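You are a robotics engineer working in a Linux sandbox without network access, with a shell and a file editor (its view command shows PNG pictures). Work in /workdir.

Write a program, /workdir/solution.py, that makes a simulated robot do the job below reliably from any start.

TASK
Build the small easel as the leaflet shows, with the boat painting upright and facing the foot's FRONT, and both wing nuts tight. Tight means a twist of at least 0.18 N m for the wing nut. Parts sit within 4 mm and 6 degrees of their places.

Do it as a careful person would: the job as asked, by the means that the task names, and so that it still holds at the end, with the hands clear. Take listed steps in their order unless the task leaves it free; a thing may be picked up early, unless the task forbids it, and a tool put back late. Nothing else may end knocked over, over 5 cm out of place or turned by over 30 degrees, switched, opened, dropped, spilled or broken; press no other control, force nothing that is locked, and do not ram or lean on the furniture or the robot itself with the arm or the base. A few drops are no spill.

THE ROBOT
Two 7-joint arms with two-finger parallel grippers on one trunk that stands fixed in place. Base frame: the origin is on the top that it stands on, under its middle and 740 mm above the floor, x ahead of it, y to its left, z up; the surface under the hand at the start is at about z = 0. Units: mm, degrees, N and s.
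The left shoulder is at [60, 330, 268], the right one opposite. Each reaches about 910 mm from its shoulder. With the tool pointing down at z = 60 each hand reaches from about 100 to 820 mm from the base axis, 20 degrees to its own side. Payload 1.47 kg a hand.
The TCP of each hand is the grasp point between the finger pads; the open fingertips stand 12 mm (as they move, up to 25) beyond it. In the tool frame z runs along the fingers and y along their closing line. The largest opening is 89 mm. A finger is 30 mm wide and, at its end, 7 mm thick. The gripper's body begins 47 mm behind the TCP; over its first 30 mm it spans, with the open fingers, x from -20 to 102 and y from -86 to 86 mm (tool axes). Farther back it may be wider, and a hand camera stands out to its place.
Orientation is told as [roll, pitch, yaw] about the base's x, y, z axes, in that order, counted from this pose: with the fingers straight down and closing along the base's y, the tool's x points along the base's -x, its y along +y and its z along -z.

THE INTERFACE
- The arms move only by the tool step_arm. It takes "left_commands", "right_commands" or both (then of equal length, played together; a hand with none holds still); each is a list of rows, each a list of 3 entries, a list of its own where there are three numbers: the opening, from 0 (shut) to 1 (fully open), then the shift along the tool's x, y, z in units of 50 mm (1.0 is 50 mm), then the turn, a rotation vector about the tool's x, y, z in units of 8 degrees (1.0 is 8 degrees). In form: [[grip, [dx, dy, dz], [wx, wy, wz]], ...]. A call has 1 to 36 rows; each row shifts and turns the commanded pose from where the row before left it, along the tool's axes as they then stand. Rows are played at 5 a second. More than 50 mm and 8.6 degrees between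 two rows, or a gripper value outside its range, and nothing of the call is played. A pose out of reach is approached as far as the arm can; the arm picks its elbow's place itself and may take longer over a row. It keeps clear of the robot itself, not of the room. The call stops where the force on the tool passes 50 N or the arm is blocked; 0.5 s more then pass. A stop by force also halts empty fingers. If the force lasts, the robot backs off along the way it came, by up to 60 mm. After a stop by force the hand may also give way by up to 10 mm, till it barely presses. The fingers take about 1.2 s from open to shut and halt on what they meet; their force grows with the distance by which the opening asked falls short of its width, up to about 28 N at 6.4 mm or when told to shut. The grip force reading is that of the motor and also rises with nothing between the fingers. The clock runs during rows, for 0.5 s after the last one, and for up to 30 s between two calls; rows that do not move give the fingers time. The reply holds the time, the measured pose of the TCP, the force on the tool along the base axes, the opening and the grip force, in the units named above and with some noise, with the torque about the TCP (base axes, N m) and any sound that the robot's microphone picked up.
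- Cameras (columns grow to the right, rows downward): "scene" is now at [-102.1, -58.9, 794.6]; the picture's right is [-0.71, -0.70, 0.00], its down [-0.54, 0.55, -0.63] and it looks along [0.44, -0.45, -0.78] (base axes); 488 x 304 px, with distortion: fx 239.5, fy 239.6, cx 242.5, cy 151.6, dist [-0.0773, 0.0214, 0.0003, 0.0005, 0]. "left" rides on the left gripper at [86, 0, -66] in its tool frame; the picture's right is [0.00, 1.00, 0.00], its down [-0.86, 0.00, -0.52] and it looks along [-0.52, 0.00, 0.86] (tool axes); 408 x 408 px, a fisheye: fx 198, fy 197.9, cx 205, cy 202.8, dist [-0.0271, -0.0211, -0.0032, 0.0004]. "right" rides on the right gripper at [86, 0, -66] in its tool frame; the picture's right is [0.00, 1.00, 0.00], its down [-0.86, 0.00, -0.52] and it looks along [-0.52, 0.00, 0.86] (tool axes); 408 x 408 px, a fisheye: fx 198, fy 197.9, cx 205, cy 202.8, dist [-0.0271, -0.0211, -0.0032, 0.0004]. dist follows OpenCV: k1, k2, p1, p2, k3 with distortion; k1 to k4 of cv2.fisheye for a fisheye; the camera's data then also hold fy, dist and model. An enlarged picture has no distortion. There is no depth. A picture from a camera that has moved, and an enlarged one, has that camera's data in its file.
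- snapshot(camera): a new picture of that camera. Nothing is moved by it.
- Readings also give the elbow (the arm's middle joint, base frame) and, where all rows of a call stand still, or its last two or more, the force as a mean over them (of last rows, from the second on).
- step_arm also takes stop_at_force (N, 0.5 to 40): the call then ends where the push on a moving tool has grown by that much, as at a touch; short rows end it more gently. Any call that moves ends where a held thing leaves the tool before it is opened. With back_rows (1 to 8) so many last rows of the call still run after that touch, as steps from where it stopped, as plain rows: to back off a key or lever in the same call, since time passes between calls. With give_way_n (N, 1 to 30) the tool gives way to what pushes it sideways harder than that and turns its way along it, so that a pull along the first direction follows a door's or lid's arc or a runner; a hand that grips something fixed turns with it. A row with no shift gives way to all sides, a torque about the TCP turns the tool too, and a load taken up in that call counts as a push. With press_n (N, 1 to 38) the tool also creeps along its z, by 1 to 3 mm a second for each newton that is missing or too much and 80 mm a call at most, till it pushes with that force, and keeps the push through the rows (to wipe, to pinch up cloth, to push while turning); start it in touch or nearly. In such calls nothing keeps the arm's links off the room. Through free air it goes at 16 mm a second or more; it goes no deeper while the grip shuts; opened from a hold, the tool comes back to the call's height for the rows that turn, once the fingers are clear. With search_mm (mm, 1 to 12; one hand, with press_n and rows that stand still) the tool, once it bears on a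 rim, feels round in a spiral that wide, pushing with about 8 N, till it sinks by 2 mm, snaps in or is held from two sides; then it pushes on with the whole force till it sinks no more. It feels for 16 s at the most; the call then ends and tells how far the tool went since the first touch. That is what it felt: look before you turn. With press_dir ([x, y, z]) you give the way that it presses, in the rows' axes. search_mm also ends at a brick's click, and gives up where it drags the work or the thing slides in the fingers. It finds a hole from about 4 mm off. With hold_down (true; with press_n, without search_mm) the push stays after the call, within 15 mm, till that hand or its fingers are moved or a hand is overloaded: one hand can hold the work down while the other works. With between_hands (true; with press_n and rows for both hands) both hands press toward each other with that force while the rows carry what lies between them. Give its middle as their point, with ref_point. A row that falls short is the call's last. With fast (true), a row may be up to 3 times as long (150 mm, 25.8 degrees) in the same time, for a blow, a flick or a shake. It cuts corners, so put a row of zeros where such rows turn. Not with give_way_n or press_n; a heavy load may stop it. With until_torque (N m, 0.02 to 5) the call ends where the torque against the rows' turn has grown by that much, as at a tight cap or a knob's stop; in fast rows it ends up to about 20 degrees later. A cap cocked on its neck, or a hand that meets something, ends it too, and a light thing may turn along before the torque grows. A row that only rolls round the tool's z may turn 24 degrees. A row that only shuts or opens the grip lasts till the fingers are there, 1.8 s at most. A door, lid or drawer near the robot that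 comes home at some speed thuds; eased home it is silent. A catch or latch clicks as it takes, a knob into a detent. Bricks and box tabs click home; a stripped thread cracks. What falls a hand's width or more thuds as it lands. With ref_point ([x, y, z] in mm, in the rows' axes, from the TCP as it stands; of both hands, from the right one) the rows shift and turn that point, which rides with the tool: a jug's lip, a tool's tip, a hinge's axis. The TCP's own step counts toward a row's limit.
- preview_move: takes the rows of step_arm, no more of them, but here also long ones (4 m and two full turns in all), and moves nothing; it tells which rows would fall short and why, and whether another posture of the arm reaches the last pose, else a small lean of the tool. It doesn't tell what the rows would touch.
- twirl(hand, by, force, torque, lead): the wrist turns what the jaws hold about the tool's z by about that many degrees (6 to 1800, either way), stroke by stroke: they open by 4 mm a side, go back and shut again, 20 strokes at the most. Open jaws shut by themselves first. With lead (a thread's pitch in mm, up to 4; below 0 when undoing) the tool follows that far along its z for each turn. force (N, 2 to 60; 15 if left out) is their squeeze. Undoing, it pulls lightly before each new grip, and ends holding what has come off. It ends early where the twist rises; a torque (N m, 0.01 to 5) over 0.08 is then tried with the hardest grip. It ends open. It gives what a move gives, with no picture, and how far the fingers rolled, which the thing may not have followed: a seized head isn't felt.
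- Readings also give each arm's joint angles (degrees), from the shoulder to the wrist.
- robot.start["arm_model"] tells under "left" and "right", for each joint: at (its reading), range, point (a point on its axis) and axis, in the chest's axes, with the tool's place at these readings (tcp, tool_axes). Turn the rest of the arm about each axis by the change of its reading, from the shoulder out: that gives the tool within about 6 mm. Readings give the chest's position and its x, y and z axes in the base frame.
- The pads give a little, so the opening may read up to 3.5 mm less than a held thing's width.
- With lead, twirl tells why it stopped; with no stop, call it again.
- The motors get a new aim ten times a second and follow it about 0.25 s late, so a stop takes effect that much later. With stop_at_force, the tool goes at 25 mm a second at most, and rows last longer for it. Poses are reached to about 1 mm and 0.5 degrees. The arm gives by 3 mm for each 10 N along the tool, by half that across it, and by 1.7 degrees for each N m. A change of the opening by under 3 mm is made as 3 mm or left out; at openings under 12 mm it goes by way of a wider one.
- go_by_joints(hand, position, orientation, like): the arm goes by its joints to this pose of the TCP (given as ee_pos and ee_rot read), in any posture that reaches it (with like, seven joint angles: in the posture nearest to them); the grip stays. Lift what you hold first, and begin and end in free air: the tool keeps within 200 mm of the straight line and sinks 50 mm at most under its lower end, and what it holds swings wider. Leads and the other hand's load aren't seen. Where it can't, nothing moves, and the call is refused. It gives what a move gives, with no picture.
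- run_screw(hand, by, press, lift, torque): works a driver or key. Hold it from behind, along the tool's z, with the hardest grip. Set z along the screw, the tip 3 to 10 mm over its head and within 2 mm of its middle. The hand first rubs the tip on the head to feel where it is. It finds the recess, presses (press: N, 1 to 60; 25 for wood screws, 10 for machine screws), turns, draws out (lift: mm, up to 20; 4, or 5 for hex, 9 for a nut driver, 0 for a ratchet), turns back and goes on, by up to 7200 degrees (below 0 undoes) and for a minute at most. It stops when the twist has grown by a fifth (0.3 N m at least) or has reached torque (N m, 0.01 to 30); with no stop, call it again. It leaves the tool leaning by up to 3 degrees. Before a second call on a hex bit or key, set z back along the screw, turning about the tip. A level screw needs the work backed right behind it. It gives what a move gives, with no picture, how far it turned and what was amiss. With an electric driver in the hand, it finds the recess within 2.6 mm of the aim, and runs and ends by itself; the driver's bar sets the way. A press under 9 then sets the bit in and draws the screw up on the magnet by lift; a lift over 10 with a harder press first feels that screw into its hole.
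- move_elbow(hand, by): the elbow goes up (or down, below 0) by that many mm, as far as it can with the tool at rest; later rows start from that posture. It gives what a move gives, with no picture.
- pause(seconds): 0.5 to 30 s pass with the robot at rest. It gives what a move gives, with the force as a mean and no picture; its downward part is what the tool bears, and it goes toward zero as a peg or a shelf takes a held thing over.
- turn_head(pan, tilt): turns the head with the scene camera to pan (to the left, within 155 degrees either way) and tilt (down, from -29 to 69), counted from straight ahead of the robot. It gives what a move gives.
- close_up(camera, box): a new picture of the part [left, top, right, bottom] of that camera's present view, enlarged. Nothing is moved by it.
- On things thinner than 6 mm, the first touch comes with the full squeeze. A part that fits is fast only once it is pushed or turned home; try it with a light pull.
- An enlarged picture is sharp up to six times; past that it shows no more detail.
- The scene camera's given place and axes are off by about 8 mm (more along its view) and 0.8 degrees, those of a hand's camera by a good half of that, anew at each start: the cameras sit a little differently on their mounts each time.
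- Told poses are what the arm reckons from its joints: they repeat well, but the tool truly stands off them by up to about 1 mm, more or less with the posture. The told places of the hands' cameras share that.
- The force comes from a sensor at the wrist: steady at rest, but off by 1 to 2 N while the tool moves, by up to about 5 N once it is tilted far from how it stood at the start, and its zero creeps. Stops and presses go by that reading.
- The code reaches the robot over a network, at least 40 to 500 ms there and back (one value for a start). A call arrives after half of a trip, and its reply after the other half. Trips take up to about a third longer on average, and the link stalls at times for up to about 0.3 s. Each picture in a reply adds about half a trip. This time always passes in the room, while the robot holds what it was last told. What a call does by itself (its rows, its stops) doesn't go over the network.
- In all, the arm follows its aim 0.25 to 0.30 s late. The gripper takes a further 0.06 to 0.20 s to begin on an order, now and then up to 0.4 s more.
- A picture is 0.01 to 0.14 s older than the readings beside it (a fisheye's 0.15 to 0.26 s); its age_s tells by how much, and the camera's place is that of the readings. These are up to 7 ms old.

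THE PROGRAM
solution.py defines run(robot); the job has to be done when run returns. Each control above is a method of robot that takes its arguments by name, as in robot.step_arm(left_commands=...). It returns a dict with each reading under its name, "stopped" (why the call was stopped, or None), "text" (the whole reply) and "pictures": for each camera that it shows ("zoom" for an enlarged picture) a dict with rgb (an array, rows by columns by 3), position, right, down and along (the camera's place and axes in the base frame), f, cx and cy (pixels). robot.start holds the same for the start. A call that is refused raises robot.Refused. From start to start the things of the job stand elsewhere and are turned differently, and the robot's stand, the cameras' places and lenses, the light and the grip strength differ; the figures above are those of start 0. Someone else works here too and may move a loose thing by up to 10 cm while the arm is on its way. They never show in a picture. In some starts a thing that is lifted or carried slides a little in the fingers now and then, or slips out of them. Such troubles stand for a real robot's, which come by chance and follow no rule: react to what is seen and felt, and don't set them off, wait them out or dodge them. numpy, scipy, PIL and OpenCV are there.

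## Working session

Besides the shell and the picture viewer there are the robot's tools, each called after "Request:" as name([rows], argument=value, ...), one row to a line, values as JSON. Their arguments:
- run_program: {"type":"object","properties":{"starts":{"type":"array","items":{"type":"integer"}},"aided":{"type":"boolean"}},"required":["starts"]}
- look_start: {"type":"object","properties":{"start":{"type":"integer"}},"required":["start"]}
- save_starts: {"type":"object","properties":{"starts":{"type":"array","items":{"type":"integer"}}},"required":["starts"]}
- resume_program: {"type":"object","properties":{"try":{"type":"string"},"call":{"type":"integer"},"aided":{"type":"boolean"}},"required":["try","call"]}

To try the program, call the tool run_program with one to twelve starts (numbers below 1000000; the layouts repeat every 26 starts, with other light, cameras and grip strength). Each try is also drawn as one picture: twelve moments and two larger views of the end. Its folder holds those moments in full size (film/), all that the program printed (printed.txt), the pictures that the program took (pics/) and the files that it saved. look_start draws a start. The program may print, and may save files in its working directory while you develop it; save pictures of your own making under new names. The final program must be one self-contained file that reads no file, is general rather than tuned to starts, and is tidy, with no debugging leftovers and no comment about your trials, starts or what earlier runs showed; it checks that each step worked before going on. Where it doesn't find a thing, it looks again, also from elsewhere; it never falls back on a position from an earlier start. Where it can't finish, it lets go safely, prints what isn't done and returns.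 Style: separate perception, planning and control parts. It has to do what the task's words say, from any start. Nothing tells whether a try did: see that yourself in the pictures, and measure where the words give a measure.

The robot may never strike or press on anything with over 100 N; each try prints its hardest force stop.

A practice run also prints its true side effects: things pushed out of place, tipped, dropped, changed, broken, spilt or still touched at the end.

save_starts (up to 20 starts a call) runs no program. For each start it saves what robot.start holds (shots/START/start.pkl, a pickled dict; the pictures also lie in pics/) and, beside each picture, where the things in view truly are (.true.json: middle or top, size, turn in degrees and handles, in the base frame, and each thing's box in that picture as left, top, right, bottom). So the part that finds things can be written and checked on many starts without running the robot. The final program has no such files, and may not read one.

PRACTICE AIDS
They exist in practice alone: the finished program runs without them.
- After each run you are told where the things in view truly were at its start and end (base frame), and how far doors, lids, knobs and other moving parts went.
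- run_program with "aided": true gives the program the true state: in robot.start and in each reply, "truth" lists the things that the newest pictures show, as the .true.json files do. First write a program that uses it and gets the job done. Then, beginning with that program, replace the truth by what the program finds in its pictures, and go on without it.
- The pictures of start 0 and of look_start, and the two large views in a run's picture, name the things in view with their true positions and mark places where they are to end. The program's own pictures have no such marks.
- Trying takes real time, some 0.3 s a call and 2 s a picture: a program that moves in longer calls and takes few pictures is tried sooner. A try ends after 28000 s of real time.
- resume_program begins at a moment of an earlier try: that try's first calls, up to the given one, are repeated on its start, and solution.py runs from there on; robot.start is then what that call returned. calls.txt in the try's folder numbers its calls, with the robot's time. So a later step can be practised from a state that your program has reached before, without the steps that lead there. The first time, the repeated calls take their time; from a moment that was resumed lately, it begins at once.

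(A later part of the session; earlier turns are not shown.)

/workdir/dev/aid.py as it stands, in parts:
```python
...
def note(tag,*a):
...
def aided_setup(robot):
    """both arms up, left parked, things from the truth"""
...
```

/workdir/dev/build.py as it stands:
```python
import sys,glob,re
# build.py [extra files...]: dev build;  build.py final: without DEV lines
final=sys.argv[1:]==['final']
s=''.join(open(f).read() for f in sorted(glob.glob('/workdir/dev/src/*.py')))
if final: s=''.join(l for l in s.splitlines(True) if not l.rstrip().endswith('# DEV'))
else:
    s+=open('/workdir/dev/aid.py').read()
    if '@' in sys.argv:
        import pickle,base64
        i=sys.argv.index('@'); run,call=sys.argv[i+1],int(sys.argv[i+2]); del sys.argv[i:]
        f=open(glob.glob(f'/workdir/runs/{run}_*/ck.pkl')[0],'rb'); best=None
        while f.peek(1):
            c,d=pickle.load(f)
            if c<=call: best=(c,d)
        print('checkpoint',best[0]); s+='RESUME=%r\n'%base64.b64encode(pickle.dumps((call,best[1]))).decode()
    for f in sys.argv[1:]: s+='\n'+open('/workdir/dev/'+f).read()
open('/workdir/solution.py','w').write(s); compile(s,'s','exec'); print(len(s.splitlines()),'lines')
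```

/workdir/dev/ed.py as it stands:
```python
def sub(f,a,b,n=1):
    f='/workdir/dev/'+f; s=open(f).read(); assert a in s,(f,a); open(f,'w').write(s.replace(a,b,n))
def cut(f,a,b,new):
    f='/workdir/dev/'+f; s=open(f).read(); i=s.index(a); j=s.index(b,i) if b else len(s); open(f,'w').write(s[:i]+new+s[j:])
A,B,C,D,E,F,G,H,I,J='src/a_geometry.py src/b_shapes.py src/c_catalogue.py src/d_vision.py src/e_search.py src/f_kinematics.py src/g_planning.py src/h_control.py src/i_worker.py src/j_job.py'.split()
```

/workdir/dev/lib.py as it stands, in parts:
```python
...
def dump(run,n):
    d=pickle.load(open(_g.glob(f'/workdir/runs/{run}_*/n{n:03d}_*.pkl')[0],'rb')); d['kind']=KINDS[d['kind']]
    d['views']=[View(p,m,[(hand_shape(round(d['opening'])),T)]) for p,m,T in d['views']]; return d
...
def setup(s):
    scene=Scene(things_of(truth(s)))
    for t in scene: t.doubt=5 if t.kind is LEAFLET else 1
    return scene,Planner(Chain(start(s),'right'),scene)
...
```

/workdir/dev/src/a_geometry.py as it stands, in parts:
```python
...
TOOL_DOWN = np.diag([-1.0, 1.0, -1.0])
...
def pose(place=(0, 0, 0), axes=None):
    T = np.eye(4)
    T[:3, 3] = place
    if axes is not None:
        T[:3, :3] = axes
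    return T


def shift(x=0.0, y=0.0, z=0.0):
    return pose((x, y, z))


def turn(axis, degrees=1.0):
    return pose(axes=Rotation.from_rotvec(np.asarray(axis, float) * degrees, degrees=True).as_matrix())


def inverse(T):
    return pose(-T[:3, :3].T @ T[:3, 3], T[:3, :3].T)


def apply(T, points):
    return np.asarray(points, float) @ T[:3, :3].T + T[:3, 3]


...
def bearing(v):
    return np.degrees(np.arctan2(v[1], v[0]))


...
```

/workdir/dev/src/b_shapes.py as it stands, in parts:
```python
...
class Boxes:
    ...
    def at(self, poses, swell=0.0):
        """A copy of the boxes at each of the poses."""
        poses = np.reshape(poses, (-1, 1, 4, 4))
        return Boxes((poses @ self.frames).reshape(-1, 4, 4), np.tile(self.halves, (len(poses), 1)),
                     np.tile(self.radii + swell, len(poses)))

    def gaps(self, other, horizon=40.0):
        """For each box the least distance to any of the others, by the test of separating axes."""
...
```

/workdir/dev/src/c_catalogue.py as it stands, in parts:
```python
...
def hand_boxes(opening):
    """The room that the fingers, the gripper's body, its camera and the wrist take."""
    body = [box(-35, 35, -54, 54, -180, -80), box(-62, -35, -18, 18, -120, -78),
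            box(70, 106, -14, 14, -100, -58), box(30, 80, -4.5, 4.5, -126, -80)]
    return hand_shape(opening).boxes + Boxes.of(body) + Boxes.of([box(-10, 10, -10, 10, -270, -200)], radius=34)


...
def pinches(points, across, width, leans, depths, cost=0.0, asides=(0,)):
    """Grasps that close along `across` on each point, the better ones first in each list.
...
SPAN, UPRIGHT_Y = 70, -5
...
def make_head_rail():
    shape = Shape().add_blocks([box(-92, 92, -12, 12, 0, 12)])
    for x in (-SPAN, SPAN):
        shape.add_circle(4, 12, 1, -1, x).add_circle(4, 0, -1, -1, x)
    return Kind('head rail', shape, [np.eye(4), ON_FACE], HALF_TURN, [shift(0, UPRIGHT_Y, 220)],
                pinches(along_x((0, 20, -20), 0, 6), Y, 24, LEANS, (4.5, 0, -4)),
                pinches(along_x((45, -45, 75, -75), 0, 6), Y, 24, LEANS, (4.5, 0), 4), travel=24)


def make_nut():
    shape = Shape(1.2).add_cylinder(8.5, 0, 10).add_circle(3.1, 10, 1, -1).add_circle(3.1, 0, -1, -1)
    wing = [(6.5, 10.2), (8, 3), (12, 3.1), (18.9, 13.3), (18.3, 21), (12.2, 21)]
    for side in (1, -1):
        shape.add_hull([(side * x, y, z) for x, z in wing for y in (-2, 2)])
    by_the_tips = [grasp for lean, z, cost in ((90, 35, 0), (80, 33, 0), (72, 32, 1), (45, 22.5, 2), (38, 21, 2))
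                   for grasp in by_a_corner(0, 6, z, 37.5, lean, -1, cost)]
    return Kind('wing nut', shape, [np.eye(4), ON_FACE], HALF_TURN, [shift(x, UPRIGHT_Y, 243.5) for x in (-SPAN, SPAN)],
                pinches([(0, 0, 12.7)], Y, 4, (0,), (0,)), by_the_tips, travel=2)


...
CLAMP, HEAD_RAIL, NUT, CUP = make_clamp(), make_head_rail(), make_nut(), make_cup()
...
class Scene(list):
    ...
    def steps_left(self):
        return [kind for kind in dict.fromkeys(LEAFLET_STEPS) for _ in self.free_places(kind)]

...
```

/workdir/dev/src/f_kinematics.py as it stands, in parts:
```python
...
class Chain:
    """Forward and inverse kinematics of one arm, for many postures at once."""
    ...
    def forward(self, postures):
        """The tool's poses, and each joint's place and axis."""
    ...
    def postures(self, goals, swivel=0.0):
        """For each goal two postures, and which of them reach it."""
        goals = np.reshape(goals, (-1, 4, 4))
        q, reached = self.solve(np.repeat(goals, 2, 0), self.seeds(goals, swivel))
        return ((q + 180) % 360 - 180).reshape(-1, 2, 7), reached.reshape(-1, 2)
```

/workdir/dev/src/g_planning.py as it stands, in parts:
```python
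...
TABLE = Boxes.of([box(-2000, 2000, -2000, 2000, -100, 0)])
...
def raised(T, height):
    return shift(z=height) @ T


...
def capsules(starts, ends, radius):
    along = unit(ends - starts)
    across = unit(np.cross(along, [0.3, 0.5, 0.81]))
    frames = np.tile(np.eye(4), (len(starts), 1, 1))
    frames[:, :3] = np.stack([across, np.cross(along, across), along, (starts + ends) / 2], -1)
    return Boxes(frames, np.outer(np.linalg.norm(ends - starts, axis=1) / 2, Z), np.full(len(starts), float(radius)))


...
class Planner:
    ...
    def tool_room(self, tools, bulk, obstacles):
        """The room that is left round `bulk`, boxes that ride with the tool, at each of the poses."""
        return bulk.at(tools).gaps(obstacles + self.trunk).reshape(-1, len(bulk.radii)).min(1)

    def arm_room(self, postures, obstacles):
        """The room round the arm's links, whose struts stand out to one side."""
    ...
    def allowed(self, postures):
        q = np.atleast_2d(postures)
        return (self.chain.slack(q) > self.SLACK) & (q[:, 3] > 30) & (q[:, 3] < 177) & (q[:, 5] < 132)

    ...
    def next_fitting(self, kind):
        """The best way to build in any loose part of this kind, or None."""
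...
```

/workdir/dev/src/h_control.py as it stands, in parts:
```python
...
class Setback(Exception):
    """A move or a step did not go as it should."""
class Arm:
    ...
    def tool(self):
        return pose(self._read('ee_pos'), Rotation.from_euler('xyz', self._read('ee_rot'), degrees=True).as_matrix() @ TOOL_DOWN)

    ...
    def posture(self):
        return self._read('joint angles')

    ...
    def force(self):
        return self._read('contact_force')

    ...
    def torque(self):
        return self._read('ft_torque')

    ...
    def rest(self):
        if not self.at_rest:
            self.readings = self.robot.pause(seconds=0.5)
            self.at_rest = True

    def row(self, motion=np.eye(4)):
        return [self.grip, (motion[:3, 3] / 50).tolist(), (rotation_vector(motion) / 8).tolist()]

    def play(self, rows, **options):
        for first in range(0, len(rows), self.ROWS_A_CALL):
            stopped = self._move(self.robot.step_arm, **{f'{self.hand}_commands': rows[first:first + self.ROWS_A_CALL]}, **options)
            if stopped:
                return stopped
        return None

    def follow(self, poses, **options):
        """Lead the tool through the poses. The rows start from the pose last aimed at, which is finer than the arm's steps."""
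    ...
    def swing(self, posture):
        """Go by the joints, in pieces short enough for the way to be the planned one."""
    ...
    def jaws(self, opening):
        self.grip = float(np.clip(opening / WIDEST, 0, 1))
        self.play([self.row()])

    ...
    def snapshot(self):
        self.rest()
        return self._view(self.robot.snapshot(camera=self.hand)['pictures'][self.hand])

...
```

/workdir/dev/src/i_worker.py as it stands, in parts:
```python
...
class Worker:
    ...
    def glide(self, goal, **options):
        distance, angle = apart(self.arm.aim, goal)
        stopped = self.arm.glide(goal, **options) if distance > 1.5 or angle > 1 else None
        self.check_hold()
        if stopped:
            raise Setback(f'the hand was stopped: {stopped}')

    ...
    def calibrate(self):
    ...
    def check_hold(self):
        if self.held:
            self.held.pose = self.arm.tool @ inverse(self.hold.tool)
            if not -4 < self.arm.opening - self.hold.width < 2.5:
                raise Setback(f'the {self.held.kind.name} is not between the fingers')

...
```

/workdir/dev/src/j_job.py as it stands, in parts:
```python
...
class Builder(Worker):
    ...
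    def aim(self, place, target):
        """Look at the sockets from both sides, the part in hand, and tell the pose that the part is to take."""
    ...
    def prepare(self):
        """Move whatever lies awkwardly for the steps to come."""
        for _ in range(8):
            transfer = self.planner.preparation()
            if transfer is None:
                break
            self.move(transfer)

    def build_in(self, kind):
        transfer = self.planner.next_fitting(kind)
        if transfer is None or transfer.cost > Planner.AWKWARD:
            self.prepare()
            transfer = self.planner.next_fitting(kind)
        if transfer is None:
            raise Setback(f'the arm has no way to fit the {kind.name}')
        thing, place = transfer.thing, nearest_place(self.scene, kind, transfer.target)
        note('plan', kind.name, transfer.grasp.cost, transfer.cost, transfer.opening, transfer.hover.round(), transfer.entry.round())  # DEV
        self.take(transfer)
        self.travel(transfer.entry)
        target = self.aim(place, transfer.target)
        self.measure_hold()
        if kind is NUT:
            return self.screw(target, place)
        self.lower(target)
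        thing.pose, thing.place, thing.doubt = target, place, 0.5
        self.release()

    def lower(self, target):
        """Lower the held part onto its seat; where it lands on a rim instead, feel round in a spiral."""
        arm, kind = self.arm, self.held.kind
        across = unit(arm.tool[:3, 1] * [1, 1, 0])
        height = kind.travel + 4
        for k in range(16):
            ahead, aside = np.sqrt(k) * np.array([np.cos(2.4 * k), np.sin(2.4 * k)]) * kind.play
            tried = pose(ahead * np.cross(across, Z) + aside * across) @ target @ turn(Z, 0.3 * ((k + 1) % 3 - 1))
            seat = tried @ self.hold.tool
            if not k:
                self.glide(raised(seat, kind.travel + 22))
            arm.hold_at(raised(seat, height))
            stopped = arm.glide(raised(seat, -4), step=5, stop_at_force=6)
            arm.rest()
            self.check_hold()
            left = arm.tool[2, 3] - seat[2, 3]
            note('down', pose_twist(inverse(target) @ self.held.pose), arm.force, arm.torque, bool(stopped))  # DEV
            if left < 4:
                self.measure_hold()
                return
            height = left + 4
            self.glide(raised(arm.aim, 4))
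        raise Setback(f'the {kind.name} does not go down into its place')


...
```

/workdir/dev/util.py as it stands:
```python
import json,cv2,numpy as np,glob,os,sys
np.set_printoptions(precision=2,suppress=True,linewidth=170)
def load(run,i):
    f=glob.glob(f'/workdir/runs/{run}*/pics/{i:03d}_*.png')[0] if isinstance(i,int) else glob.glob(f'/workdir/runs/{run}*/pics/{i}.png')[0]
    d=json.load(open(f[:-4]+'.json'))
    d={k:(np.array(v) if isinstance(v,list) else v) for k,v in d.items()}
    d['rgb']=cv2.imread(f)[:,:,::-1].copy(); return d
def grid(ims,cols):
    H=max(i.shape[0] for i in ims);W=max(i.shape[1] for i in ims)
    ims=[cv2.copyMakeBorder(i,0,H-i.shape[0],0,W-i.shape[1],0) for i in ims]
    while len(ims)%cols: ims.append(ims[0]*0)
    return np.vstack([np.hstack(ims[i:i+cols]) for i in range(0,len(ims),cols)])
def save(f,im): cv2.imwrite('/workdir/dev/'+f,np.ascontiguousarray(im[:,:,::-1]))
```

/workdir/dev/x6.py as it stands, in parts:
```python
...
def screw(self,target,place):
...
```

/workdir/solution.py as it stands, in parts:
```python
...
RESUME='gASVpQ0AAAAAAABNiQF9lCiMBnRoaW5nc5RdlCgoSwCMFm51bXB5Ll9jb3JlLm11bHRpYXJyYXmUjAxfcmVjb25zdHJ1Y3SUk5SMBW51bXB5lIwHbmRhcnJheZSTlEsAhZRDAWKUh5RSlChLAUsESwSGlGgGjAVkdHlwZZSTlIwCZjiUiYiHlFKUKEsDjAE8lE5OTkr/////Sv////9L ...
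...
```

View /workdir/dev/m.png

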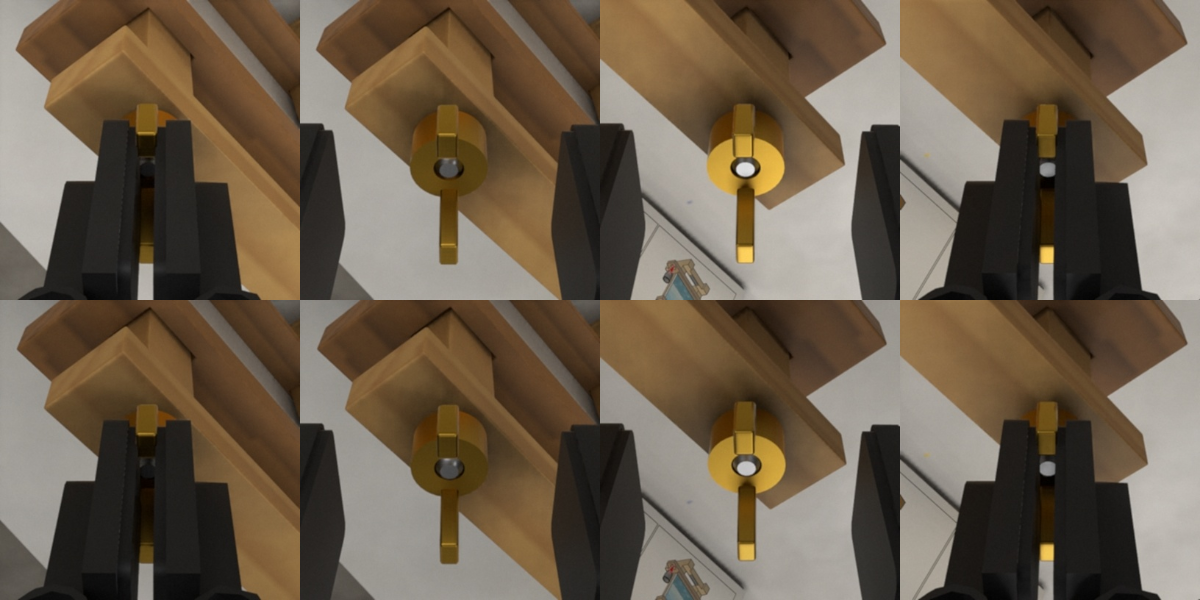

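```bash
cd /workdir/dev; cat > /tmp/e.py <<'EOF'
import sys; sys.path.insert(0,'/workdir/dev')
from ed import *
sub(C,"[shift(x, UPRIGHT_Y, 243.5) for x in (-SPAN, SPAN)]","[shift(x, UPRIGHT_Y, 238.5) for x in (-SPAN, SPAN)]")
sub(C,"by_the_tips, travel=2)","by_the_tips, travel=6)")
sub(C,"[shift(0, UPRIGHT_Y, 220)]","[shift(0, UPRIGHT_Y, 221)]")
sub(C,"pinches([(0, 0, 12.7)], Y, 4, (0,), (0,))","pinches([(0, 0, 11.7)], Y, 4, (0,), (0,))")
sub(J,"""        if kind is NUT:
            return self.screw(target, place)
        self.lower(target)
        thing.pose, thing.place, thing.doubt = target, place, 0.5
""","""        self.lower(target)
        thing.pose, thing.place, thing.doubt = target, place, 0.5
        if kind is NUT:
            self.run_down(thing)
            self.tighten(thing)
""")
sub(J,"if left < 4:","if left < min(4, kind.travel / 2):")
sub(J,"""

ASIDE =""","""
    def run_down(self, nut):
        \"\"\"Turn the held nut down its stud, half a turn at a time, until it bears on the head rail.\"\"\"
        arm = self.arm
        axis = pose(apply(arm.aim, inverse(self.hold.tool)[:3, 3] * [1, 0, 1]))
        start = pose(axis[:3, 3], TOOL_DOWN) @ turn(Z, bearing(-X) - bearing(arm.aim[:3, 0])) @ shift(z=-NUT.grasps[0].tool[2, 3] - 0.8)
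        for stroke in range(1, 21):
            way = [axis @ turn(Z, -angle) @ inverse(axis) @ arm.aim for angle in np.linspace(0, 180, 24)[1:]]
            stopped = arm.follow(way, press_n=3, until_torque=0.07)
            note('stroke', arm.tool[2, 3] - start[2, 3], arm.force, arm.torque, arm.posture[6], stopped)  # DEV
            if stopped:
                return
            arm.jaws(46)
            arm.aim = raised(arm.aim, arm.tool[2, 3] - arm.aim[2, 3])
            arm.follow([raised(start, -min(PITCH / 2 * stroke, 5)) @ turn(Z, angle) for angle in range(180, -1, -20)])
            arm.jaws(0)
            self.check_hold()
        raise Setback('the wing nut does not run down its stud')

    def tighten(self, nut):
        \"\"\"Turn the held nut on in small steps, pressing down so that the easel stays put, until the twist is enough.\"\"\"
        arm = self.arm
        arm.aim = arm.tool
        arm.play([arm.row()] * 6, press_n=10)
        for _ in range(24):
            arm.follow([arm.aim @ turn(Z, 2.5)])
            arm.rest()
            note('tighten', arm.force, arm.torque, arm.posture[6], arm.opening)  # DEV
            if arm.torque[2] > 0.3:
                break
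        arm.aim = raised(arm.aim, arm.tool[2, 3] - arm.aim[2, 3] - 0.3 * arm.force[2])
        self.glide(raised(arm.aim, 3))
        nut.pose = raised(arm.tool @ inverse(NUT.grasps[0].tool), 0)
        print([k for k in arm.readings])  # DEV


PITCH = 1.0
ASIDE =""")
EOF
python /tmp/e.py; cat > x4.py <<'EOF'
DUMP=True
def run(robot):
    b=aided_setup(robot); a=b.arm
    if not RESUME: b.calibrate(); b.prepare()
    for kind in b.scene.steps_left():
        b.build_in(kind); note("done")
EOF
python build.py x4.py @ 027 293
```

```text
checkpoint 293
1894 lines
```

Request:
resume_program(try="027_start2", call=293, aided=true)

```text
start 2: the program crashed; ended at 845 s after 244 calls; force stops 0; side effects: none; picture: runs/032_start2/film.png
truly, at the start (base frame, mm): easel foot middle [462.0, -218.0, 22.0], turned 146.0 degrees; notched back rail middle [445.0, 101.0, 13.0], turned 134.0 degrees; easel upright middle [643.0, -253.0, 7.0], turned 130.0 degrees; dipper cup middle [236.0, 176.0, 16.0], turned 131.0 degrees; easel upright middle [669.0, -309.0, 7.0], turned 133.0 degrees; dipper cup middle [128.0, -48.0, 16.0], turned -88.0 degrees; easel ledge middle [679.0, -408.0, 11.0], turned -138.0 degrees; small boat painting middle [233.0, -158.0, 68.0], turned 159.0 degrees; canvas clamp middle [364.0, -23.0, 11.0], turned -161.0 degrees; head rail middle [162.0, 51.0, 6.0], turned 145.0 degrees; wing nut middle [308.0, 71.0, 11.0], turned 171.0 degrees; wing nut middle [279.0, 121.0, 11.0], turned -142.0 degrees; leaflet middle [387.0, -536.0, 133.0], turned 142.0 degrees; canvas holder middle [233.0, -158.0, 15.0], turned 159.0 degrees
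truly, at the end (base frame, mm): easel foot middle [464.0, -218.0, 22.0], turned 145.0 degrees; notched back rail middle [432.0, -263.0, 17.0], turned 145.0 degrees; dipper cup middle [236.0, 176.0, 16.0], turned 131.0 degrees; easel upright middle [410.0, -174.0, 125.0], turned 143.0 degrees; dipper cup middle [128.0, -48.0, 16.0], turned -88.0 degrees; easel ledge middle [475.0, -204.0, 55.0], turned 145.0 degrees; small boat painting middle [477.0, -201.0, 116.0], turned 145.0 degrees; wing nut middle [524.0, -254.0, 243.0], turned 72.0 degrees; wing nut middle [410.0, -174.0, 243.0], turned -106.0 degrees; canvas holder middle [233.0, -158.0, 15.0], turned 159.0 degrees
 10.2] [-0.08  0.12  0.08] 97.0 4.0
[491] tighten [-2.2  0.2 10.2] [-0.05  0.09  0.09] 99.5 4.0
[493] tighten [-1.8  0.  10.1] [-0.05  0.09  0.08] 101.7 4.0
[495] tighten [-1.4  0.   8.4] [-0.01  0.07  0.11] 104.1 4.0
[497] tighten [-1.7  0.3  8.7] [-0.04  0.08  0.13] 106.5 4.0
[499] tighten [-1.6  0.4  8.5] [-0.03  0.09  0.15] 108.9 4.0
[501] tighten [-1.7  0.2  8.9] [0.   0.11 0.17] 111.0 4.0
[503] tighten [-1.9  0.4  8.5] [-0.03  0.07  0.21] 113.4 4.0
[505] tighten [-1.6  0.3  8.8] [-0.02  0.16  0.22] 115.9 4.0
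[507] tighten [-1.4  0.7  8.6] [-0.03  0.09  0.26] 118.1 4.0
[509] tighten [-1.5  0.2  8.7] [0.02 0.06 0.29] 120.2 4.4
[511] tighten [-1.7  0.1  8.3] [0.   0.08 0.31] 122.5 4.4
['stopped', 'text', 'time', 'left_ee_pos', 'left_ee_rot', 'left_contact_force', 'left_ft_torque', 'left_gripper_width', 'left_finger_force', 'left_joint angles', 'left_elbow', 'right_ee_pos', 'right_ee_rot', 'right_contact_force', 'right_ft_torque', 'right_gripper_width', 'right_finger_force', 'right_joint angles', 'right_elbow', "right joints allow a turn about the tool's z of", 'chest position', 'chest axes', 'head pan, tilt', 'truth', 'pictures']
[514] done
[514] plan dipper cup 1.0 1.26 59 [ 82.  23.   0. 112. -39.  53. -63.] [ 48.  -4.   0. 142. -37.  55. -53.]
REFUSED [ 57.  10.  10. 112. -26.  63. -17.] [ 83.  22.   0. 113. -39.  53. -63.]
[525] sight#11 dipper cup sup 0.75 n 219 [-0.3   0.35 -0.3   0.01  0.01  0.02]
resync 64.98 20.02
resync 64.93 20.02
resync 64.98 20.02
[535] sight#12 dipper cup sup 0.94 n 140 [ 0.09 -0.02 -0.25  0.02  0.01 -0.35]
[537] closed 0.0 [ 0.  -0.2  0. ] [-71.67 -16.08 -53.44   3.21   2.12  19.31]
Traceback (most recent call last):
  File "solution.py", line 1894, in run
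    b.build_in(kind); note("done")
    ~~~~~~~~~~^^^^^^
  File "solution.py", line 1736, in build_in
    self.take(transfer)
    ~~~~~~~~~^^^^^^^^^^
  File "solution.py", line 1601, in take
    self.close_on(transfer.thing, transfer.grasp)
    ~~~~~~~~~~~~~^^^^^^^^^^^^^^^^^^^^^^^^^^^^^^^^
  File "solution.py", line 1597, in close_on
    self.check_hold()
    ~~~~~~~~~~~~~~~^^
  File "solution.py", line 1567, in check_hold
    raise Setback(f'the {self.held.kind.name} is not between the fingers')
<run_path>.Setback: the dipper cup is not between the fingers
```

```bash
cd /workdir/runs/032_start2; head -42 printed.txt | cut -c1-170
```

```text
[293] plan wing nut 0.0 0.61 26 [  58.   12.    0.  127.   -0.   41. -113.] [  9.  -2.   0. 107.   0.  75. -97.]
[299] sight#1 wing nut sup 0.96 n 282 [-0.8   0.44 -0.06  0.    0.   -0.31]
[305] sight#2 wing nut sup 1.00 n 152 [-0.11 -0.44 -0.15  0.01  0.    0.34]
[307] closed 4.0 [-0.5  0.1  0.4] [-0.31  0.66  0.35 -0.09  0.09  0.13]
[317] socket#3 upright sup 1.00 n 87 [-0.08  0.64 -0.61  0.    0.03 -0.01]
    [(0.96, 0.566, [0.1, 0.3, 0.0]), (0.96, 0.584, [-0.2, 0.6, 0.5]), (0.95, 0.652, [-1.0, 1.5, 0.2])]
[319] hold#4 wing nut sup 0.96 n 65 [ 0.06 -0.5   0.28 -0.    0.05  0.3 ]
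    truth-fit [-0.77  0.61  0.21]
[323] down [ 0.41 -0.45  0.47  0.1  -0.15  0.19] [-0.6  0.6  0.1] [ 0.21 -0.02  0.  ] True
    [(0.91, 0.591, [-0.4, -0.2, 0.1]), (0.9, 0.6, [-0.2, -0.3, 1.0]), (0.9, 0.671, [-1.4, 0.9, 0.6])]
[324] hold#5 wing nut sup 0.91 n 61 [-0.39 -0.53 -0.17  0.01  0.09  0.28]
    truth-fit [-0.6   0.49 -0.82]
[325] stroke -1.65 [-0.8  0.1  3.2] [0.08 0.03 0.02] 83.5 None
[329] stroke -0.75 [-0.8  0.2  2.6] [-0.04 -0.02  0.03] 83.4 None
[333] stroke -2.15 [-0.8  0.1  2.5] [ 0.04 -0.01  0.04] 83.6 None
[337] stroke -2.45 [-1.  -0.3  2.8] [ 0.01 -0.03  0.03] 83.5 None
[341] stroke -2.65 [-0.8  0.2  2.8] [-0.05 -0.05  0.04] 83.7 None
[345] stroke -3.45 [-0.6  0.4  2.9] [-0.05  0.01  0.03] 83.7 None
[349] stroke -3.95 [-0.5 -0.2  2.8] [0.02 0.01 0.03] 83.5 None
[353] stroke -4.75 [-0.2  0.1  3. ] [-0.04  0.04  0.03] 83.5 None
[357] stroke -4.05 [-0.5  0.1  4.1] [-0.04  0.08  0.04] 83.9 None
[361] stroke -6.75 [-0.3  0.1  2.8] [-0.04  0.02  0.04] 84.1 None
[365] stroke -5.85 [-0.2  0.2  2.7] [-0.02  0.06  0.02] 84.1 None
[369] stroke -5.65 [0.  0.3 1. ] [-0.03  0.02 -0.02] 83.4 stopped in row 23 (right hand): the torque grew by the amount asked; the commanded pose is now the measured one
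[372] tighten [-0.9  0.3  9.2] [-0.01  0.04  0.04] 85.5 4.0
[374] tighten [-0.6  0.1  8.9] [-0.04  0.09  0.06] 88.2 4.0
[376] tighten [-0.6  0.7  8.8] [-0.07  0.1   0.08] 90.6 4.0
[378] tighten [-0.9  0.   9.1] [-0.09  0.05  0.08] 92.9 4.0
[380] tighten [-1.   0.1  8.5] [-0.12  0.04  0.08] 95.7 4.0
[382] tighten [-0.6  0.1  8.9] [-0.11  0.07  0.07] 98.1 4.0
[384] tighten [-1.   0.8  8.8] [-0.07  0.04  0.15] 100.2 4.0
[386] tighten [-0.7  0.   9.3] [-0.12  0.12  0.17] 103.2 4.0
[388] tighten [-1.3  0.6  9.3] [-0.05  0.04  0.12] 105.3 4.0
[390] tighten [-1.5 -0.1  8.9] [-0.12  0.03  0.2 ] 108.0 4.0
[392] tighten [-1.3  0.4  9.4] [-0.03  0.07  0.24] 110.3 4.0
[394] tighten [-1.4 -0.3  9.1] [-0.07  0.09  0.27] 112.8 4.4
[396] tighten [-1.3 -0.1  9.1] [-0.1   0.08  0.3 ] 115.3 4.4
[398] tighten [-1.1  0.4  9.1] [-0.07  0.11  0.3 ] 117.7 4.4
[400] tighten [-1.6 -0.2  9.1] [-0.1   0.03  0.34] 120.1 4.4
['stopped', 'text', 'time', 'left_ee_pos', 'left_ee_rot', 'left_contact_force', 'left_ft_torque', 'left_gripper_width', 'left_finger_force', 'left_joint angles', 'left_el
[403] done
[403] plan wing nut 0.0 0.89 26 [ 64.  17.   0. 120.  -0.  43.  26.] [ 24. -19.   0. 124.   0.  75. -82.]
```

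```bash
cd /workdir/dev; sed -n 512,524p ../runs/032_start2/calls.txt; cat > x7.py <<'EOF'
def run(robot):
    self=b=aided_setup(robot); arm=b.arm
    tr=b.planner.next_fitting(CUP); T=arm.chain.forward(tr.hover)[0][0]; print(tr.hover,T, arm.chain.forward(tr.hover)[1][0].round())
    for k in ('text',): print(robot.pause(seconds=.5)[k][-900:])
    try: b.arm.robot.go_by_joints(hand='right',position=T[:3,3].tolist(),orientation=Rotation.from_matrix(T[:3,:3]@TOOL_DOWN).as_euler('xyz',degrees=True).tolist(),like=tr.hover.tolist())
    except robot.Refused as e: print(e)
    M=inverse(arm.tool)@T
    print(robot.preview_move(right_commands=[arm.row(M)])['text'][-900:])
EOF
python build.py x7.py @ 032 519
```

```text
512 814.5 s step_arm
513 815.9 s step_arm
514 817.0 s step_arm
515 819.4 s step_arm
516 821.2 s go_by_joints
517 823.0 s go_by_joints
518 824.8 s go_by_joints
519 828.6 s step_arm
520 829.5 s step_arm
521 831.1 s step_arm
522 832.3 s pause
523 832.4 s snapshot
524 832.7 s close_up
checkpoint 514
1896 lines
```

Request:
resume_program(try="032_start2", call=518, aided=true)

```text
start 2: the program ran to its end; ended at 837 s after 3 calls; force stops 0; side effects: none; picture: runs/033_start2/film.png
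truly, at the start (base frame, mm): easel foot middle [462.0, -218.0, 22.0], turned 146.0 degrees; notched back rail middle [445.0, 101.0, 13.0], turned 134.0 degrees; easel upright middle [643.0, -253.0, 7.0], turned 130.0 degrees; dipper cup middle [236.0, 176.0, 16.0], turned 131.0 degrees; easel upright middle [669.0, -309.0, 7.0], turned 133.0 degrees; dipper cup middle [128.0, -48.0, 16.0], turned -88.0 degrees; easel ledge middle [679.0, -408.0, 11.0], turned -138.0 degrees; small boat painting middle [233.0, -158.0, 68.0], turned 159.0 degrees; canvas clamp middle [364.0, -23.0, 11.0], turned -161.0 degrees; head rail middle [162.0, 51.0, 6.0], turned 145.0 degrees; wing nut middle [308.0, 71.0, 11.0], turned 171.0 degrees; wing nut middle [279.0, 121.0, 11.0], turned -142.0 degrees; leaflet middle [387.0, -536.0, 133.0], turned 142.0 degrees; canvas holder middle [233.0, -158.0, 15.0], turned 159.0 degrees
truly, at the end (base frame, mm): easel foot middle [464.0, -219.0, 22.0], turned 145.0 degrees; notched back rail middle [433.0, -264.0, 17.0], turned 145.0 degrees; dipper cup middle [236.0, 176.0, 16.0], turned 131.0 degrees; easel upright middle [410.0, -174.0, 125.0], turned 143.0 degrees; dipper cup middle [128.0, -48.0, 16.0], turned -88.0 degrees; easel ledge middle [475.0, -204.0, 55.0], turned 145.0 degrees; small boat painting middle [478.0, -201.0, 116.0], turned 145.0 degrees; canvas clamp middle [473.0, -207.0, 179.0], turned 145.0 degrees; wing nut middle [524.0, -255.0, 243.0], turned 72.0 degrees; wing nut middle [410.0, -174.0, 243.0], turned -105.0 degrees; canvas holder middle [233.0, -158.0, 15.0], turned 159.0 degrees
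[ 82.46  22.72   0.   111.86 -38.62  53.22 -62.75] [[ -0.86   0.16   0.49 223.08]
 [  0.14   0.99  -0.08 178.05]
 [ -0.5    0.    -0.87 101.65]
 [  0.     0.     0.     1.  ]] [[  60. -330.  268.]
 [  60. -330.  268.]
 [  75. -218.  538.]
 [  81. -170.  518.]
 [ 120.  126.  333.]
 [ 120.  126.  333.]
 [ 149.  190.  231.]]
time: 836.3
left_ee_pos: [279.5, 480.2, 379.6]
left_ee_rot: [0.1, -0.2, 180.0]
left_contact_force: [0.6, -0.1, 0.4]
left_mean force: [0.54, -0.01, 0.52]
left_ft_torque: [0.02, 0.09, 0.01]
left_gripper_width: 88.8
left_finger_force: 0.1
left_joint angles: [-34.5, -39.5, 0.1, 125.9, 0.0, 93.9, -34.5]
left_elbow: [-60.1, 247.0, 527.0]
right_ee_pos: [328.2, 95.6, 190.4]
right_ee_rot: [17.2, -12.7, -84.9]
right_contact_force: [-0.2, -0.3, 0.1]
right_mean force: [-0.07, -0.27, 0.02]
right_ft_torque: [0.05, -0.05, 0.02]
right_gripper_width: 12.0
right_finger_force: 0.1
right_joint angles: [55.8, 10.3, 11.2, 112.2, -26.1, 63.0, -17.1]
right_elbow: [108.9, -239.0, 547.1]
chest position: [0.0, -0.1, 267.9]
chest axes: [[1.0, 0.0, 0.0], [0.0, 1.0, 0.0], [0.0, 0.0, 1.0]]
head pan, tilt: [-2.5, 60.6]
it found no way there; nothing moved
right hand would fall short: row 1 (row 1: the arm would meet the other arm; short by 50.0 mm and 23.0 degrees; no clear posture reaches the last pose from here; it does with the tool turned by [2.0, 15.0, 0.0] degrees about the base axes)
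```

```bash
cd /workdir/dev; cat > x7.py <<'EOF'
def run(robot):
    self=b=aided_setup(robot); arm=b.arm; robot=arm.robot
    tr=b.planner.next_fitting(CUP); T=arm.chain.forward(tr.hover)[0][0]
    M=inverse(arm.tool)@T
    L=Arm(robot,'left')
    for p in((280,480,380),(330,520,430),(250,620,430),(380,480,430)):
        L.swing(L.chain.postures(pose(p,TOOL_DOWN)@turn(Z,180))[0][0,0])
        print(p,L.posture,robot.preview_move(right_commands=[arm.row(M)])['text'][-200:])
    cv2.imwrite('s.png',robot.snapshot(camera='scene')['pictures']['scene']['rgb'][:,:,::-1])
EOF
python build.py x7.py @ 032 518
```

```text
checkpoint 514
1897 lines
```

Request:
resume_program(try="032_start2", call=518, aided=true)

```text
start 2: the program ran to its end; ended at 843 s after 9 calls; force stops 0; side effects: none; picture: runs/034_start2/film.png
truly, at the start (base frame, mm): easel foot middle [462.0, -218.0, 22.0], turned 146.0 degrees; notched back rail middle [445.0, 101.0, 13.0], turned 134.0 degrees; easel upright middle [643.0, -253.0, 7.0], turned 130.0 degrees; dipper cup middle [236.0, 176.0, 16.0], turned 131.0 degrees; easel upright middle [669.0, -309.0, 7.0], turned 133.0 degrees; dipper cup middle [128.0, -48.0, 16.0], turned -88.0 degrees; easel ledge middle [679.0, -408.0, 11.0], turned -138.0 degrees; small boat painting middle [233.0, -158.0, 68.0], turned 159.0 degrees; canvas clamp middle [364.0, -23.0, 11.0], turned -161.0 degrees; head rail middle [162.0, 51.0, 6.0], turned 145.0 degrees; wing nut middle [308.0, 71.0, 11.0], turned 171.0 degrees; wing nut middle [279.0, 121.0, 11.0], turned -142.0 degrees; leaflet middle [387.0, -536.0, 133.0], turned 142.0 degrees; canvas holder middle [233.0, -158.0, 15.0], turned 159.0 degrees
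truly, at the end (base frame, mm): easel foot middle [464.0, -219.0, 22.0], turned 145.0 degrees; notched back rail middle [433.0, -264.0, 17.0], turned 145.0 degrees; dipper cup middle [236.0, 176.0, 16.0], turned 131.0 degrees; easel upright middle [410.0, -174.0, 125.0], turned 143.0 degrees; dipper cup middle [128.0, -48.0, 16.0], turned -88.0 degrees; easel ledge middle [475.0, -204.0, 55.0], turned 145.0 degrees; small boat painting middle [478.0, -201.0, 116.0], turned 145.0 degrees; canvas clamp middle [473.0, -207.0, 179.0], turned 145.0 degrees; canvas holder middle [233.0, -158.0, 15.0], turned 159.0 degrees
(280, 480, 380) [-34.5 -39.5   0.1 125.9   0.   93.9 -34.5]  1: the arm would meet the other arm; short by 50.0 mm and 23.0 degrees; no clear posture reaches the last pose from here; it does with the tool turned by [2.0, 15.0, 0.0] degrees about the base axes)
(330, 520, 430) [-34.1 -24.6  -0.7 107.2  -0.3  97.7 -34.8]  1: the arm would meet the other arm; short by 54.0 mm and 24.0 degrees; no clear posture reaches the last pose from here; it does with the tool turned by [2.0, 15.0, 0.0] degrees about the base axes)
(250, 620, 430) [-58.2 -21.8   1.1 104.9   0.3  97.  -57.1]  1: the arm would meet the other arm; short by 70.0 mm and 31.0 degrees; no clear posture reaches the last pose from here; it does with the tool turned by [11.0, 9.0, 5.0] degrees about the base axes)
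(380, 480, 430) [-25.  -20.8  -0.2 104.3  -0.1  96.4 -25.2]  1: the arm would meet the other arm; short by 50.0 mm and 23.0 degrees; no clear posture reaches the last pose from here; it does with the tool turned by [2.0, 15.0, 0.0] degrees about the base axes)
```

View /workdir/runs/032_start2/film.png

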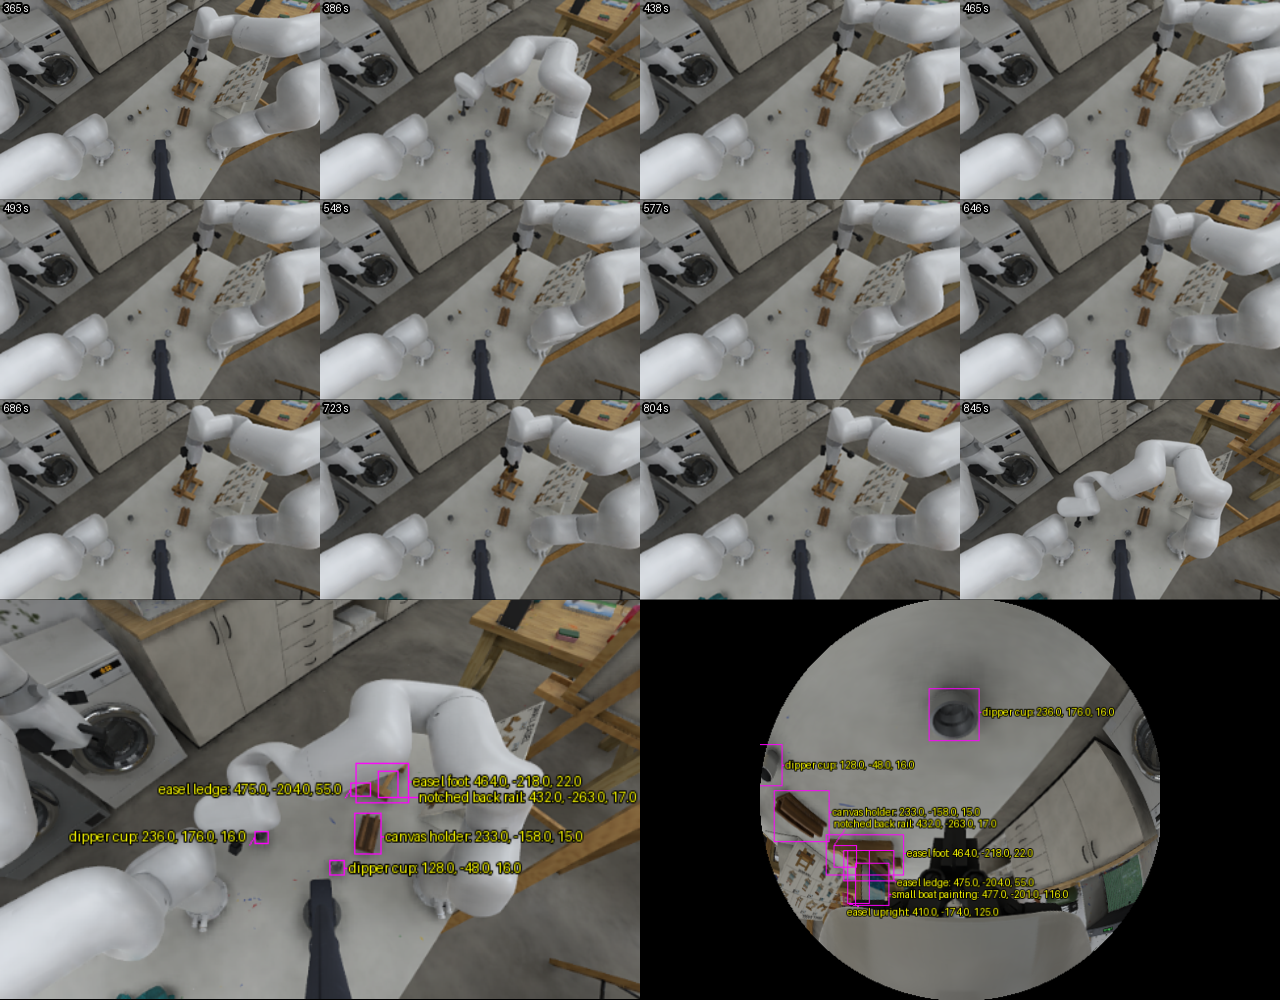

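```bash
cd /workdir/dev; cat > x7.py <<'EOF'
def run(robot):
    import pickle
    self=b=aided_setup(robot); arm=b.arm; robot=arm.robot; pl=b.planner
    arm.swing(arm.chain.postures(pose((400,-50,330),TOOL_DOWN)@turn(Z,180))[0][0,0])
    rng=np.random.default_rng(0); out=[]
    L=Arm(robot,'left'); L.readings=arm.readings
    while len(out)<500:
        p=(rng.uniform(60,330),rng.uniform(-480,330),rng.choice([30,80,200]))
        T=pose(p)@turn(Z,rng.uniform(0,360))@pose(axes=TOOL_DOWN)@turn(Y,rng.choice([0,0,15,-15,30,-30,45]))
        q,ok=arm.chain.postures(T); q=q[0,0]
        if not ok[0,0] or not pl.allowed(q)[0] or abs(q[6])>130: continue
        g=min(pl.tool_room(T,hand_boxes(40),TABLE[:0])[0],pl.arm_room(q,pl.trunk)[0])
        if g<-25: continue
        Q=np.linspace(arm.posture,q,5); Ts=arm.chain.forward(Q)[0]; Ts[0]=arm.tool
        try: t=robot.preview_move(right_commands=[arm.row(inverse(a)@c) for a,c in zip(Ts,Ts[1:])])['text']
        except robot.Refused as e: t='REF '+str(e)
        out.append((q,T,t))
    pickle.dump((out,L.posture),open('probe.pkl','wb'))
EOF
python build.py x7.py @ 032 518
```

```text
checkpoint 514
1906 lines
```

Request:
resume_program(try="032_start2", call=518, aided=true)

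```text
start 2: the program ran to its end; ended at 915 s after 501 calls; force stops 0; side effects: none; picture: runs/035_start2/film.png
truly, at the start (base frame, mm): easel foot middle [462.0, -218.0, 22.0], turned 146.0 degrees; notched back rail middle [445.0, 101.0, 13.0], turned 134.0 degrees; easel upright middle [643.0, -253.0, 7.0], turned 130.0 degrees; dipper cup middle [236.0, 176.0, 16.0], turned 131.0 degrees; easel upright middle [669.0, -309.0, 7.0], turned 133.0 degrees; dipper cup middle [128.0, -48.0, 16.0], turned -88.0 degrees; easel ledge middle [679.0, -408.0, 11.0], turned -138.0 degrees; small boat painting middle [233.0, -158.0, 68.0], turned 159.0 degrees; canvas clamp middle [364.0, -23.0, 11.0], turned -161.0 degrees; head rail middle [162.0, 51.0, 6.0], turned 145.0 degrees; wing nut middle [308.0, 71.0, 11.0], turned 171.0 degrees; wing nut middle [279.0, 121.0, 11.0], turned -142.0 degrees; leaflet middle [387.0, -536.0, 133.0], turned 142.0 degrees; canvas holder middle [233.0, -158.0, 15.0], turned 159.0 degrees
truly, at the end (base frame, mm): easel foot middle [464.0, -219.0, 22.0], turned 145.0 degrees; notched back rail middle [433.0, -264.0, 17.0], turned 145.0 degrees; easel upright middle [524.0, -255.0, 125.0], turned -36.0 degrees; dipper cup middle [236.0, 176.0, 16.0], turned 131.0 degrees; easel upright middle [410.0, -174.0, 125.0], turned 143.0 degrees; dipper cup middle [128.0, -48.0, 16.0], turned -88.0 degrees; easel ledge middle [475.0, -204.0, 55.0], turned 145.0 degrees; small boat painting middle [478.0, -201.0, 116.0], turned 145.0 degrees; canvas clamp middle [473.0, -207.0, 179.0], turned 145.0 degrees; head rail middle [466.0, -214.0, 227.0], turned 145.0 degrees; wing nut middle [524.0, -255.0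, 243.0], turned 72.0 degrees; wing nut middle [410.0, -174.0, 243.0], turned -105.0 degrees; canvas holder middle [233.0, -158.0, 15.0], turned 159.0 degrees
```

```bash
cd /workdir/dev; cat > t.py <<'EOF'
from lib import *
import re,collections
out,ql=pickle.load(open('../runs/035_start2/probe.pkl','rb'))
print(collections.Counter((tuple(set(re.findall(r'row \d: ([a-z ]+?)[;)]',t))),'no clear' in t) for q,T,t in out))
scene,pl=setup(2); ch=pl.chain
mast=pl.trunk[:1]; own=pl.trunk[1:2]; other=pl.trunk[2:]
rows=[]
for q,T,t in out:
    hb=hand_boxes(12).at(T)
    rows.append((re.findall(r'row \d: ([a-z ]+?)[;)]',t)[:1],'no clear' in t,[round(float(x)) for x in (hb.gaps(mast,200).min(),hb.gaps(own,200).min(),hb.gaps(other,200).min(),pl.arm_room(q,mast)[0],pl.arm_room(q,other)[0])],q.round(),T[:3,3].round()))
for r in sorted([r for r in rows if r[0]],key=lambda r:(r[0],-min(r[2]))): 
    if min(r[2])>0: print(*r)
EOF
python t.py | head -70
```

```text
Counter({((), False): 462, (('the arm would meet the other arm',), True): 32, ((), True): 3, (('the arm would meet the other arm',), False): 3})
['the arm would meet the other arm'] True [161, 200, 28, 24, 40] [ 76.  33.   0. 102.  -5.  30.  13.] [219. 287.  80.]
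['the arm would meet the other arm'] False [60, 200, 37, 23, 40] [  75.   19.    0.  122.   44.   46. -119.] [105. 169.  80.]
['the arm would meet the other arm'] True [135, 200, 43, 18, 40] [ 76.  26.   0. 108.  -0.  46.  16.] [194. 203.  80.]
['the arm would meet the other arm'] True [96, 200, 32, 11, 40] [ 77.  12.   0. 107.  -0.  61. -84.] [175. 183. 200.]
['the arm would meet the other arm'] True [176, 200, 9, 11, 40] [ 77.  37.   0.  89. -13.  64. -44.] [227. 220.  80.]
['the arm would meet the other arm'] True [85, 200, 17, 7, 39] [78. 40.  0. 94. 10. 75. 14.] [122. 146.  30.]
['the arm would meet the other arm'] True [200, 200, 4, 7, 30] [ 78.  46.   0.  83.  -0.  51. 117.] [190. 295.  30.]
['the arm would meet the other arm'] True [108, 200, 3, 12, 40] [  77.   18.    0.   99.   17.   64. -100.] [130. 221. 200.]
```

```bash
cd /workdir/dev; cat > t.py <<'EOF'
from lib import *
import re,collections
out,ql=pickle.load(open('../runs/035_start2/probe.pkl','rb'))
scene,pl=setup(2); ch=pl.chain; L=Chain(start(2),'left')
_,p,a=L.forward(ql); print(p[0].round(),a[0].round(2)); _,p2,a2=ch.forward([0,0,0,90,0,90,0]); print(a2[0].round(2))
bad=np.array(['other arm' in t or 'no clear' in t for q,T,t in out])
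for ln in(60,90,120):
    H=capsules(p[0,1:2],p[0,1:2]+ln*np.sign(-a[0,1,1])*a[0,1:2],48)
    g=np.array([min(hand_boxes(12).at(T).gaps(H,200).min(),pl.arm_room(q,H)[0],hand_boxes(12).at(T).gaps(pl.trunk[2:],200).min()) for q,T,t in out])
    print(ln,np.sort(g[bad])[::-1][:10].round(),np.sort(g[~bad])[:40:3].round())
for q,T,t in out:
    if 'no clear' in t and 'other arm' not in t: print(q.round(),T[:3,3].round(),t[-250:])
EOF
python t.py | head -70
```

```text
[[ 60. 330. 268.]
 [ 60. 330. 268.]
 [-94. 224. 494.]
 [-60. 247. 527.]
 [218. 438. 626.]
 [218. 438. 626.]
 [280. 480. 529.]] [[ 0.    0.   -1.  ]
 [-0.57  0.82  0.  ]
 [ 0.52  0.36 -0.77]
 [-0.57  0.83  0.  ]
 [-0.82 -0.56 -0.06]
 [-0.57  0.83  0.  ]
 [ 0.    0.    1.  ]]
[[ 0.  0.  1.]
 [ 0.  1.  0.]
 [-0. -0.  1.]
 [ 0.  1. -0.]
 [ 1. -0.  0.]
 [ 0.  1.  0.]
 [ 0.  0. -1.]]
60 [40. 40. 40. 40. 37. 34. 22. 12. 12.  7.] [-1.  5.  8. 12. 16. 18. 22. 24. 25. 30. 34. 36. 38. 40.]
90 [ 40.  40.  40.  40.  29.  20.  -3.  -9. -14. -15.] [-23. -19. -11.  -3.  -3.  -1.   2.   6.   6.   9.  11.  12.  16.  18.]
120 [ 40.  40.  40.  13.   8.  -5. -22. -23. -25. -29.] [-44. -40. -32. -29. -23. -22. -18. -17. -14. -10.  -7.  -4.  -2.  -1.]
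[  6. -90.   0. 172.  -0.  99. -23.] [ 169. -319.  200.] right hand would fall short: row 4 (row 4: the arm would meet the robot's body; short by 11.0 mm and 1.0 degrees; no clear posture reaches the last pose from here; it does with the tool turned by [-14.0, 4.0, 0.0] degrees about the base axes)
[ -42.  -12.    0.  169. -146.  -11.  -56.] [ 247. -406.   30.] right hand would fall short: row 4 (row 4: the arm would meet the robot's body; short by 12.0 mm and 3.0 degrees; no clear posture reaches the last pose from here; it does with the tool turned by [-6.0, 13.0, -3.0] degrees about the base axes)
[  -1.  -97.    0.  176.  -12.   92. -130.] [ 198. -382.  200.] right hand would fall short: row 4 (row 4: the arm would meet the robot's body; short by 10.0 mm and 3.0 degrees; no clear posture reaches the last pose from here; it does with the tool turned by [-9.0, 11.0, -4.0] degrees about the base axes)
```

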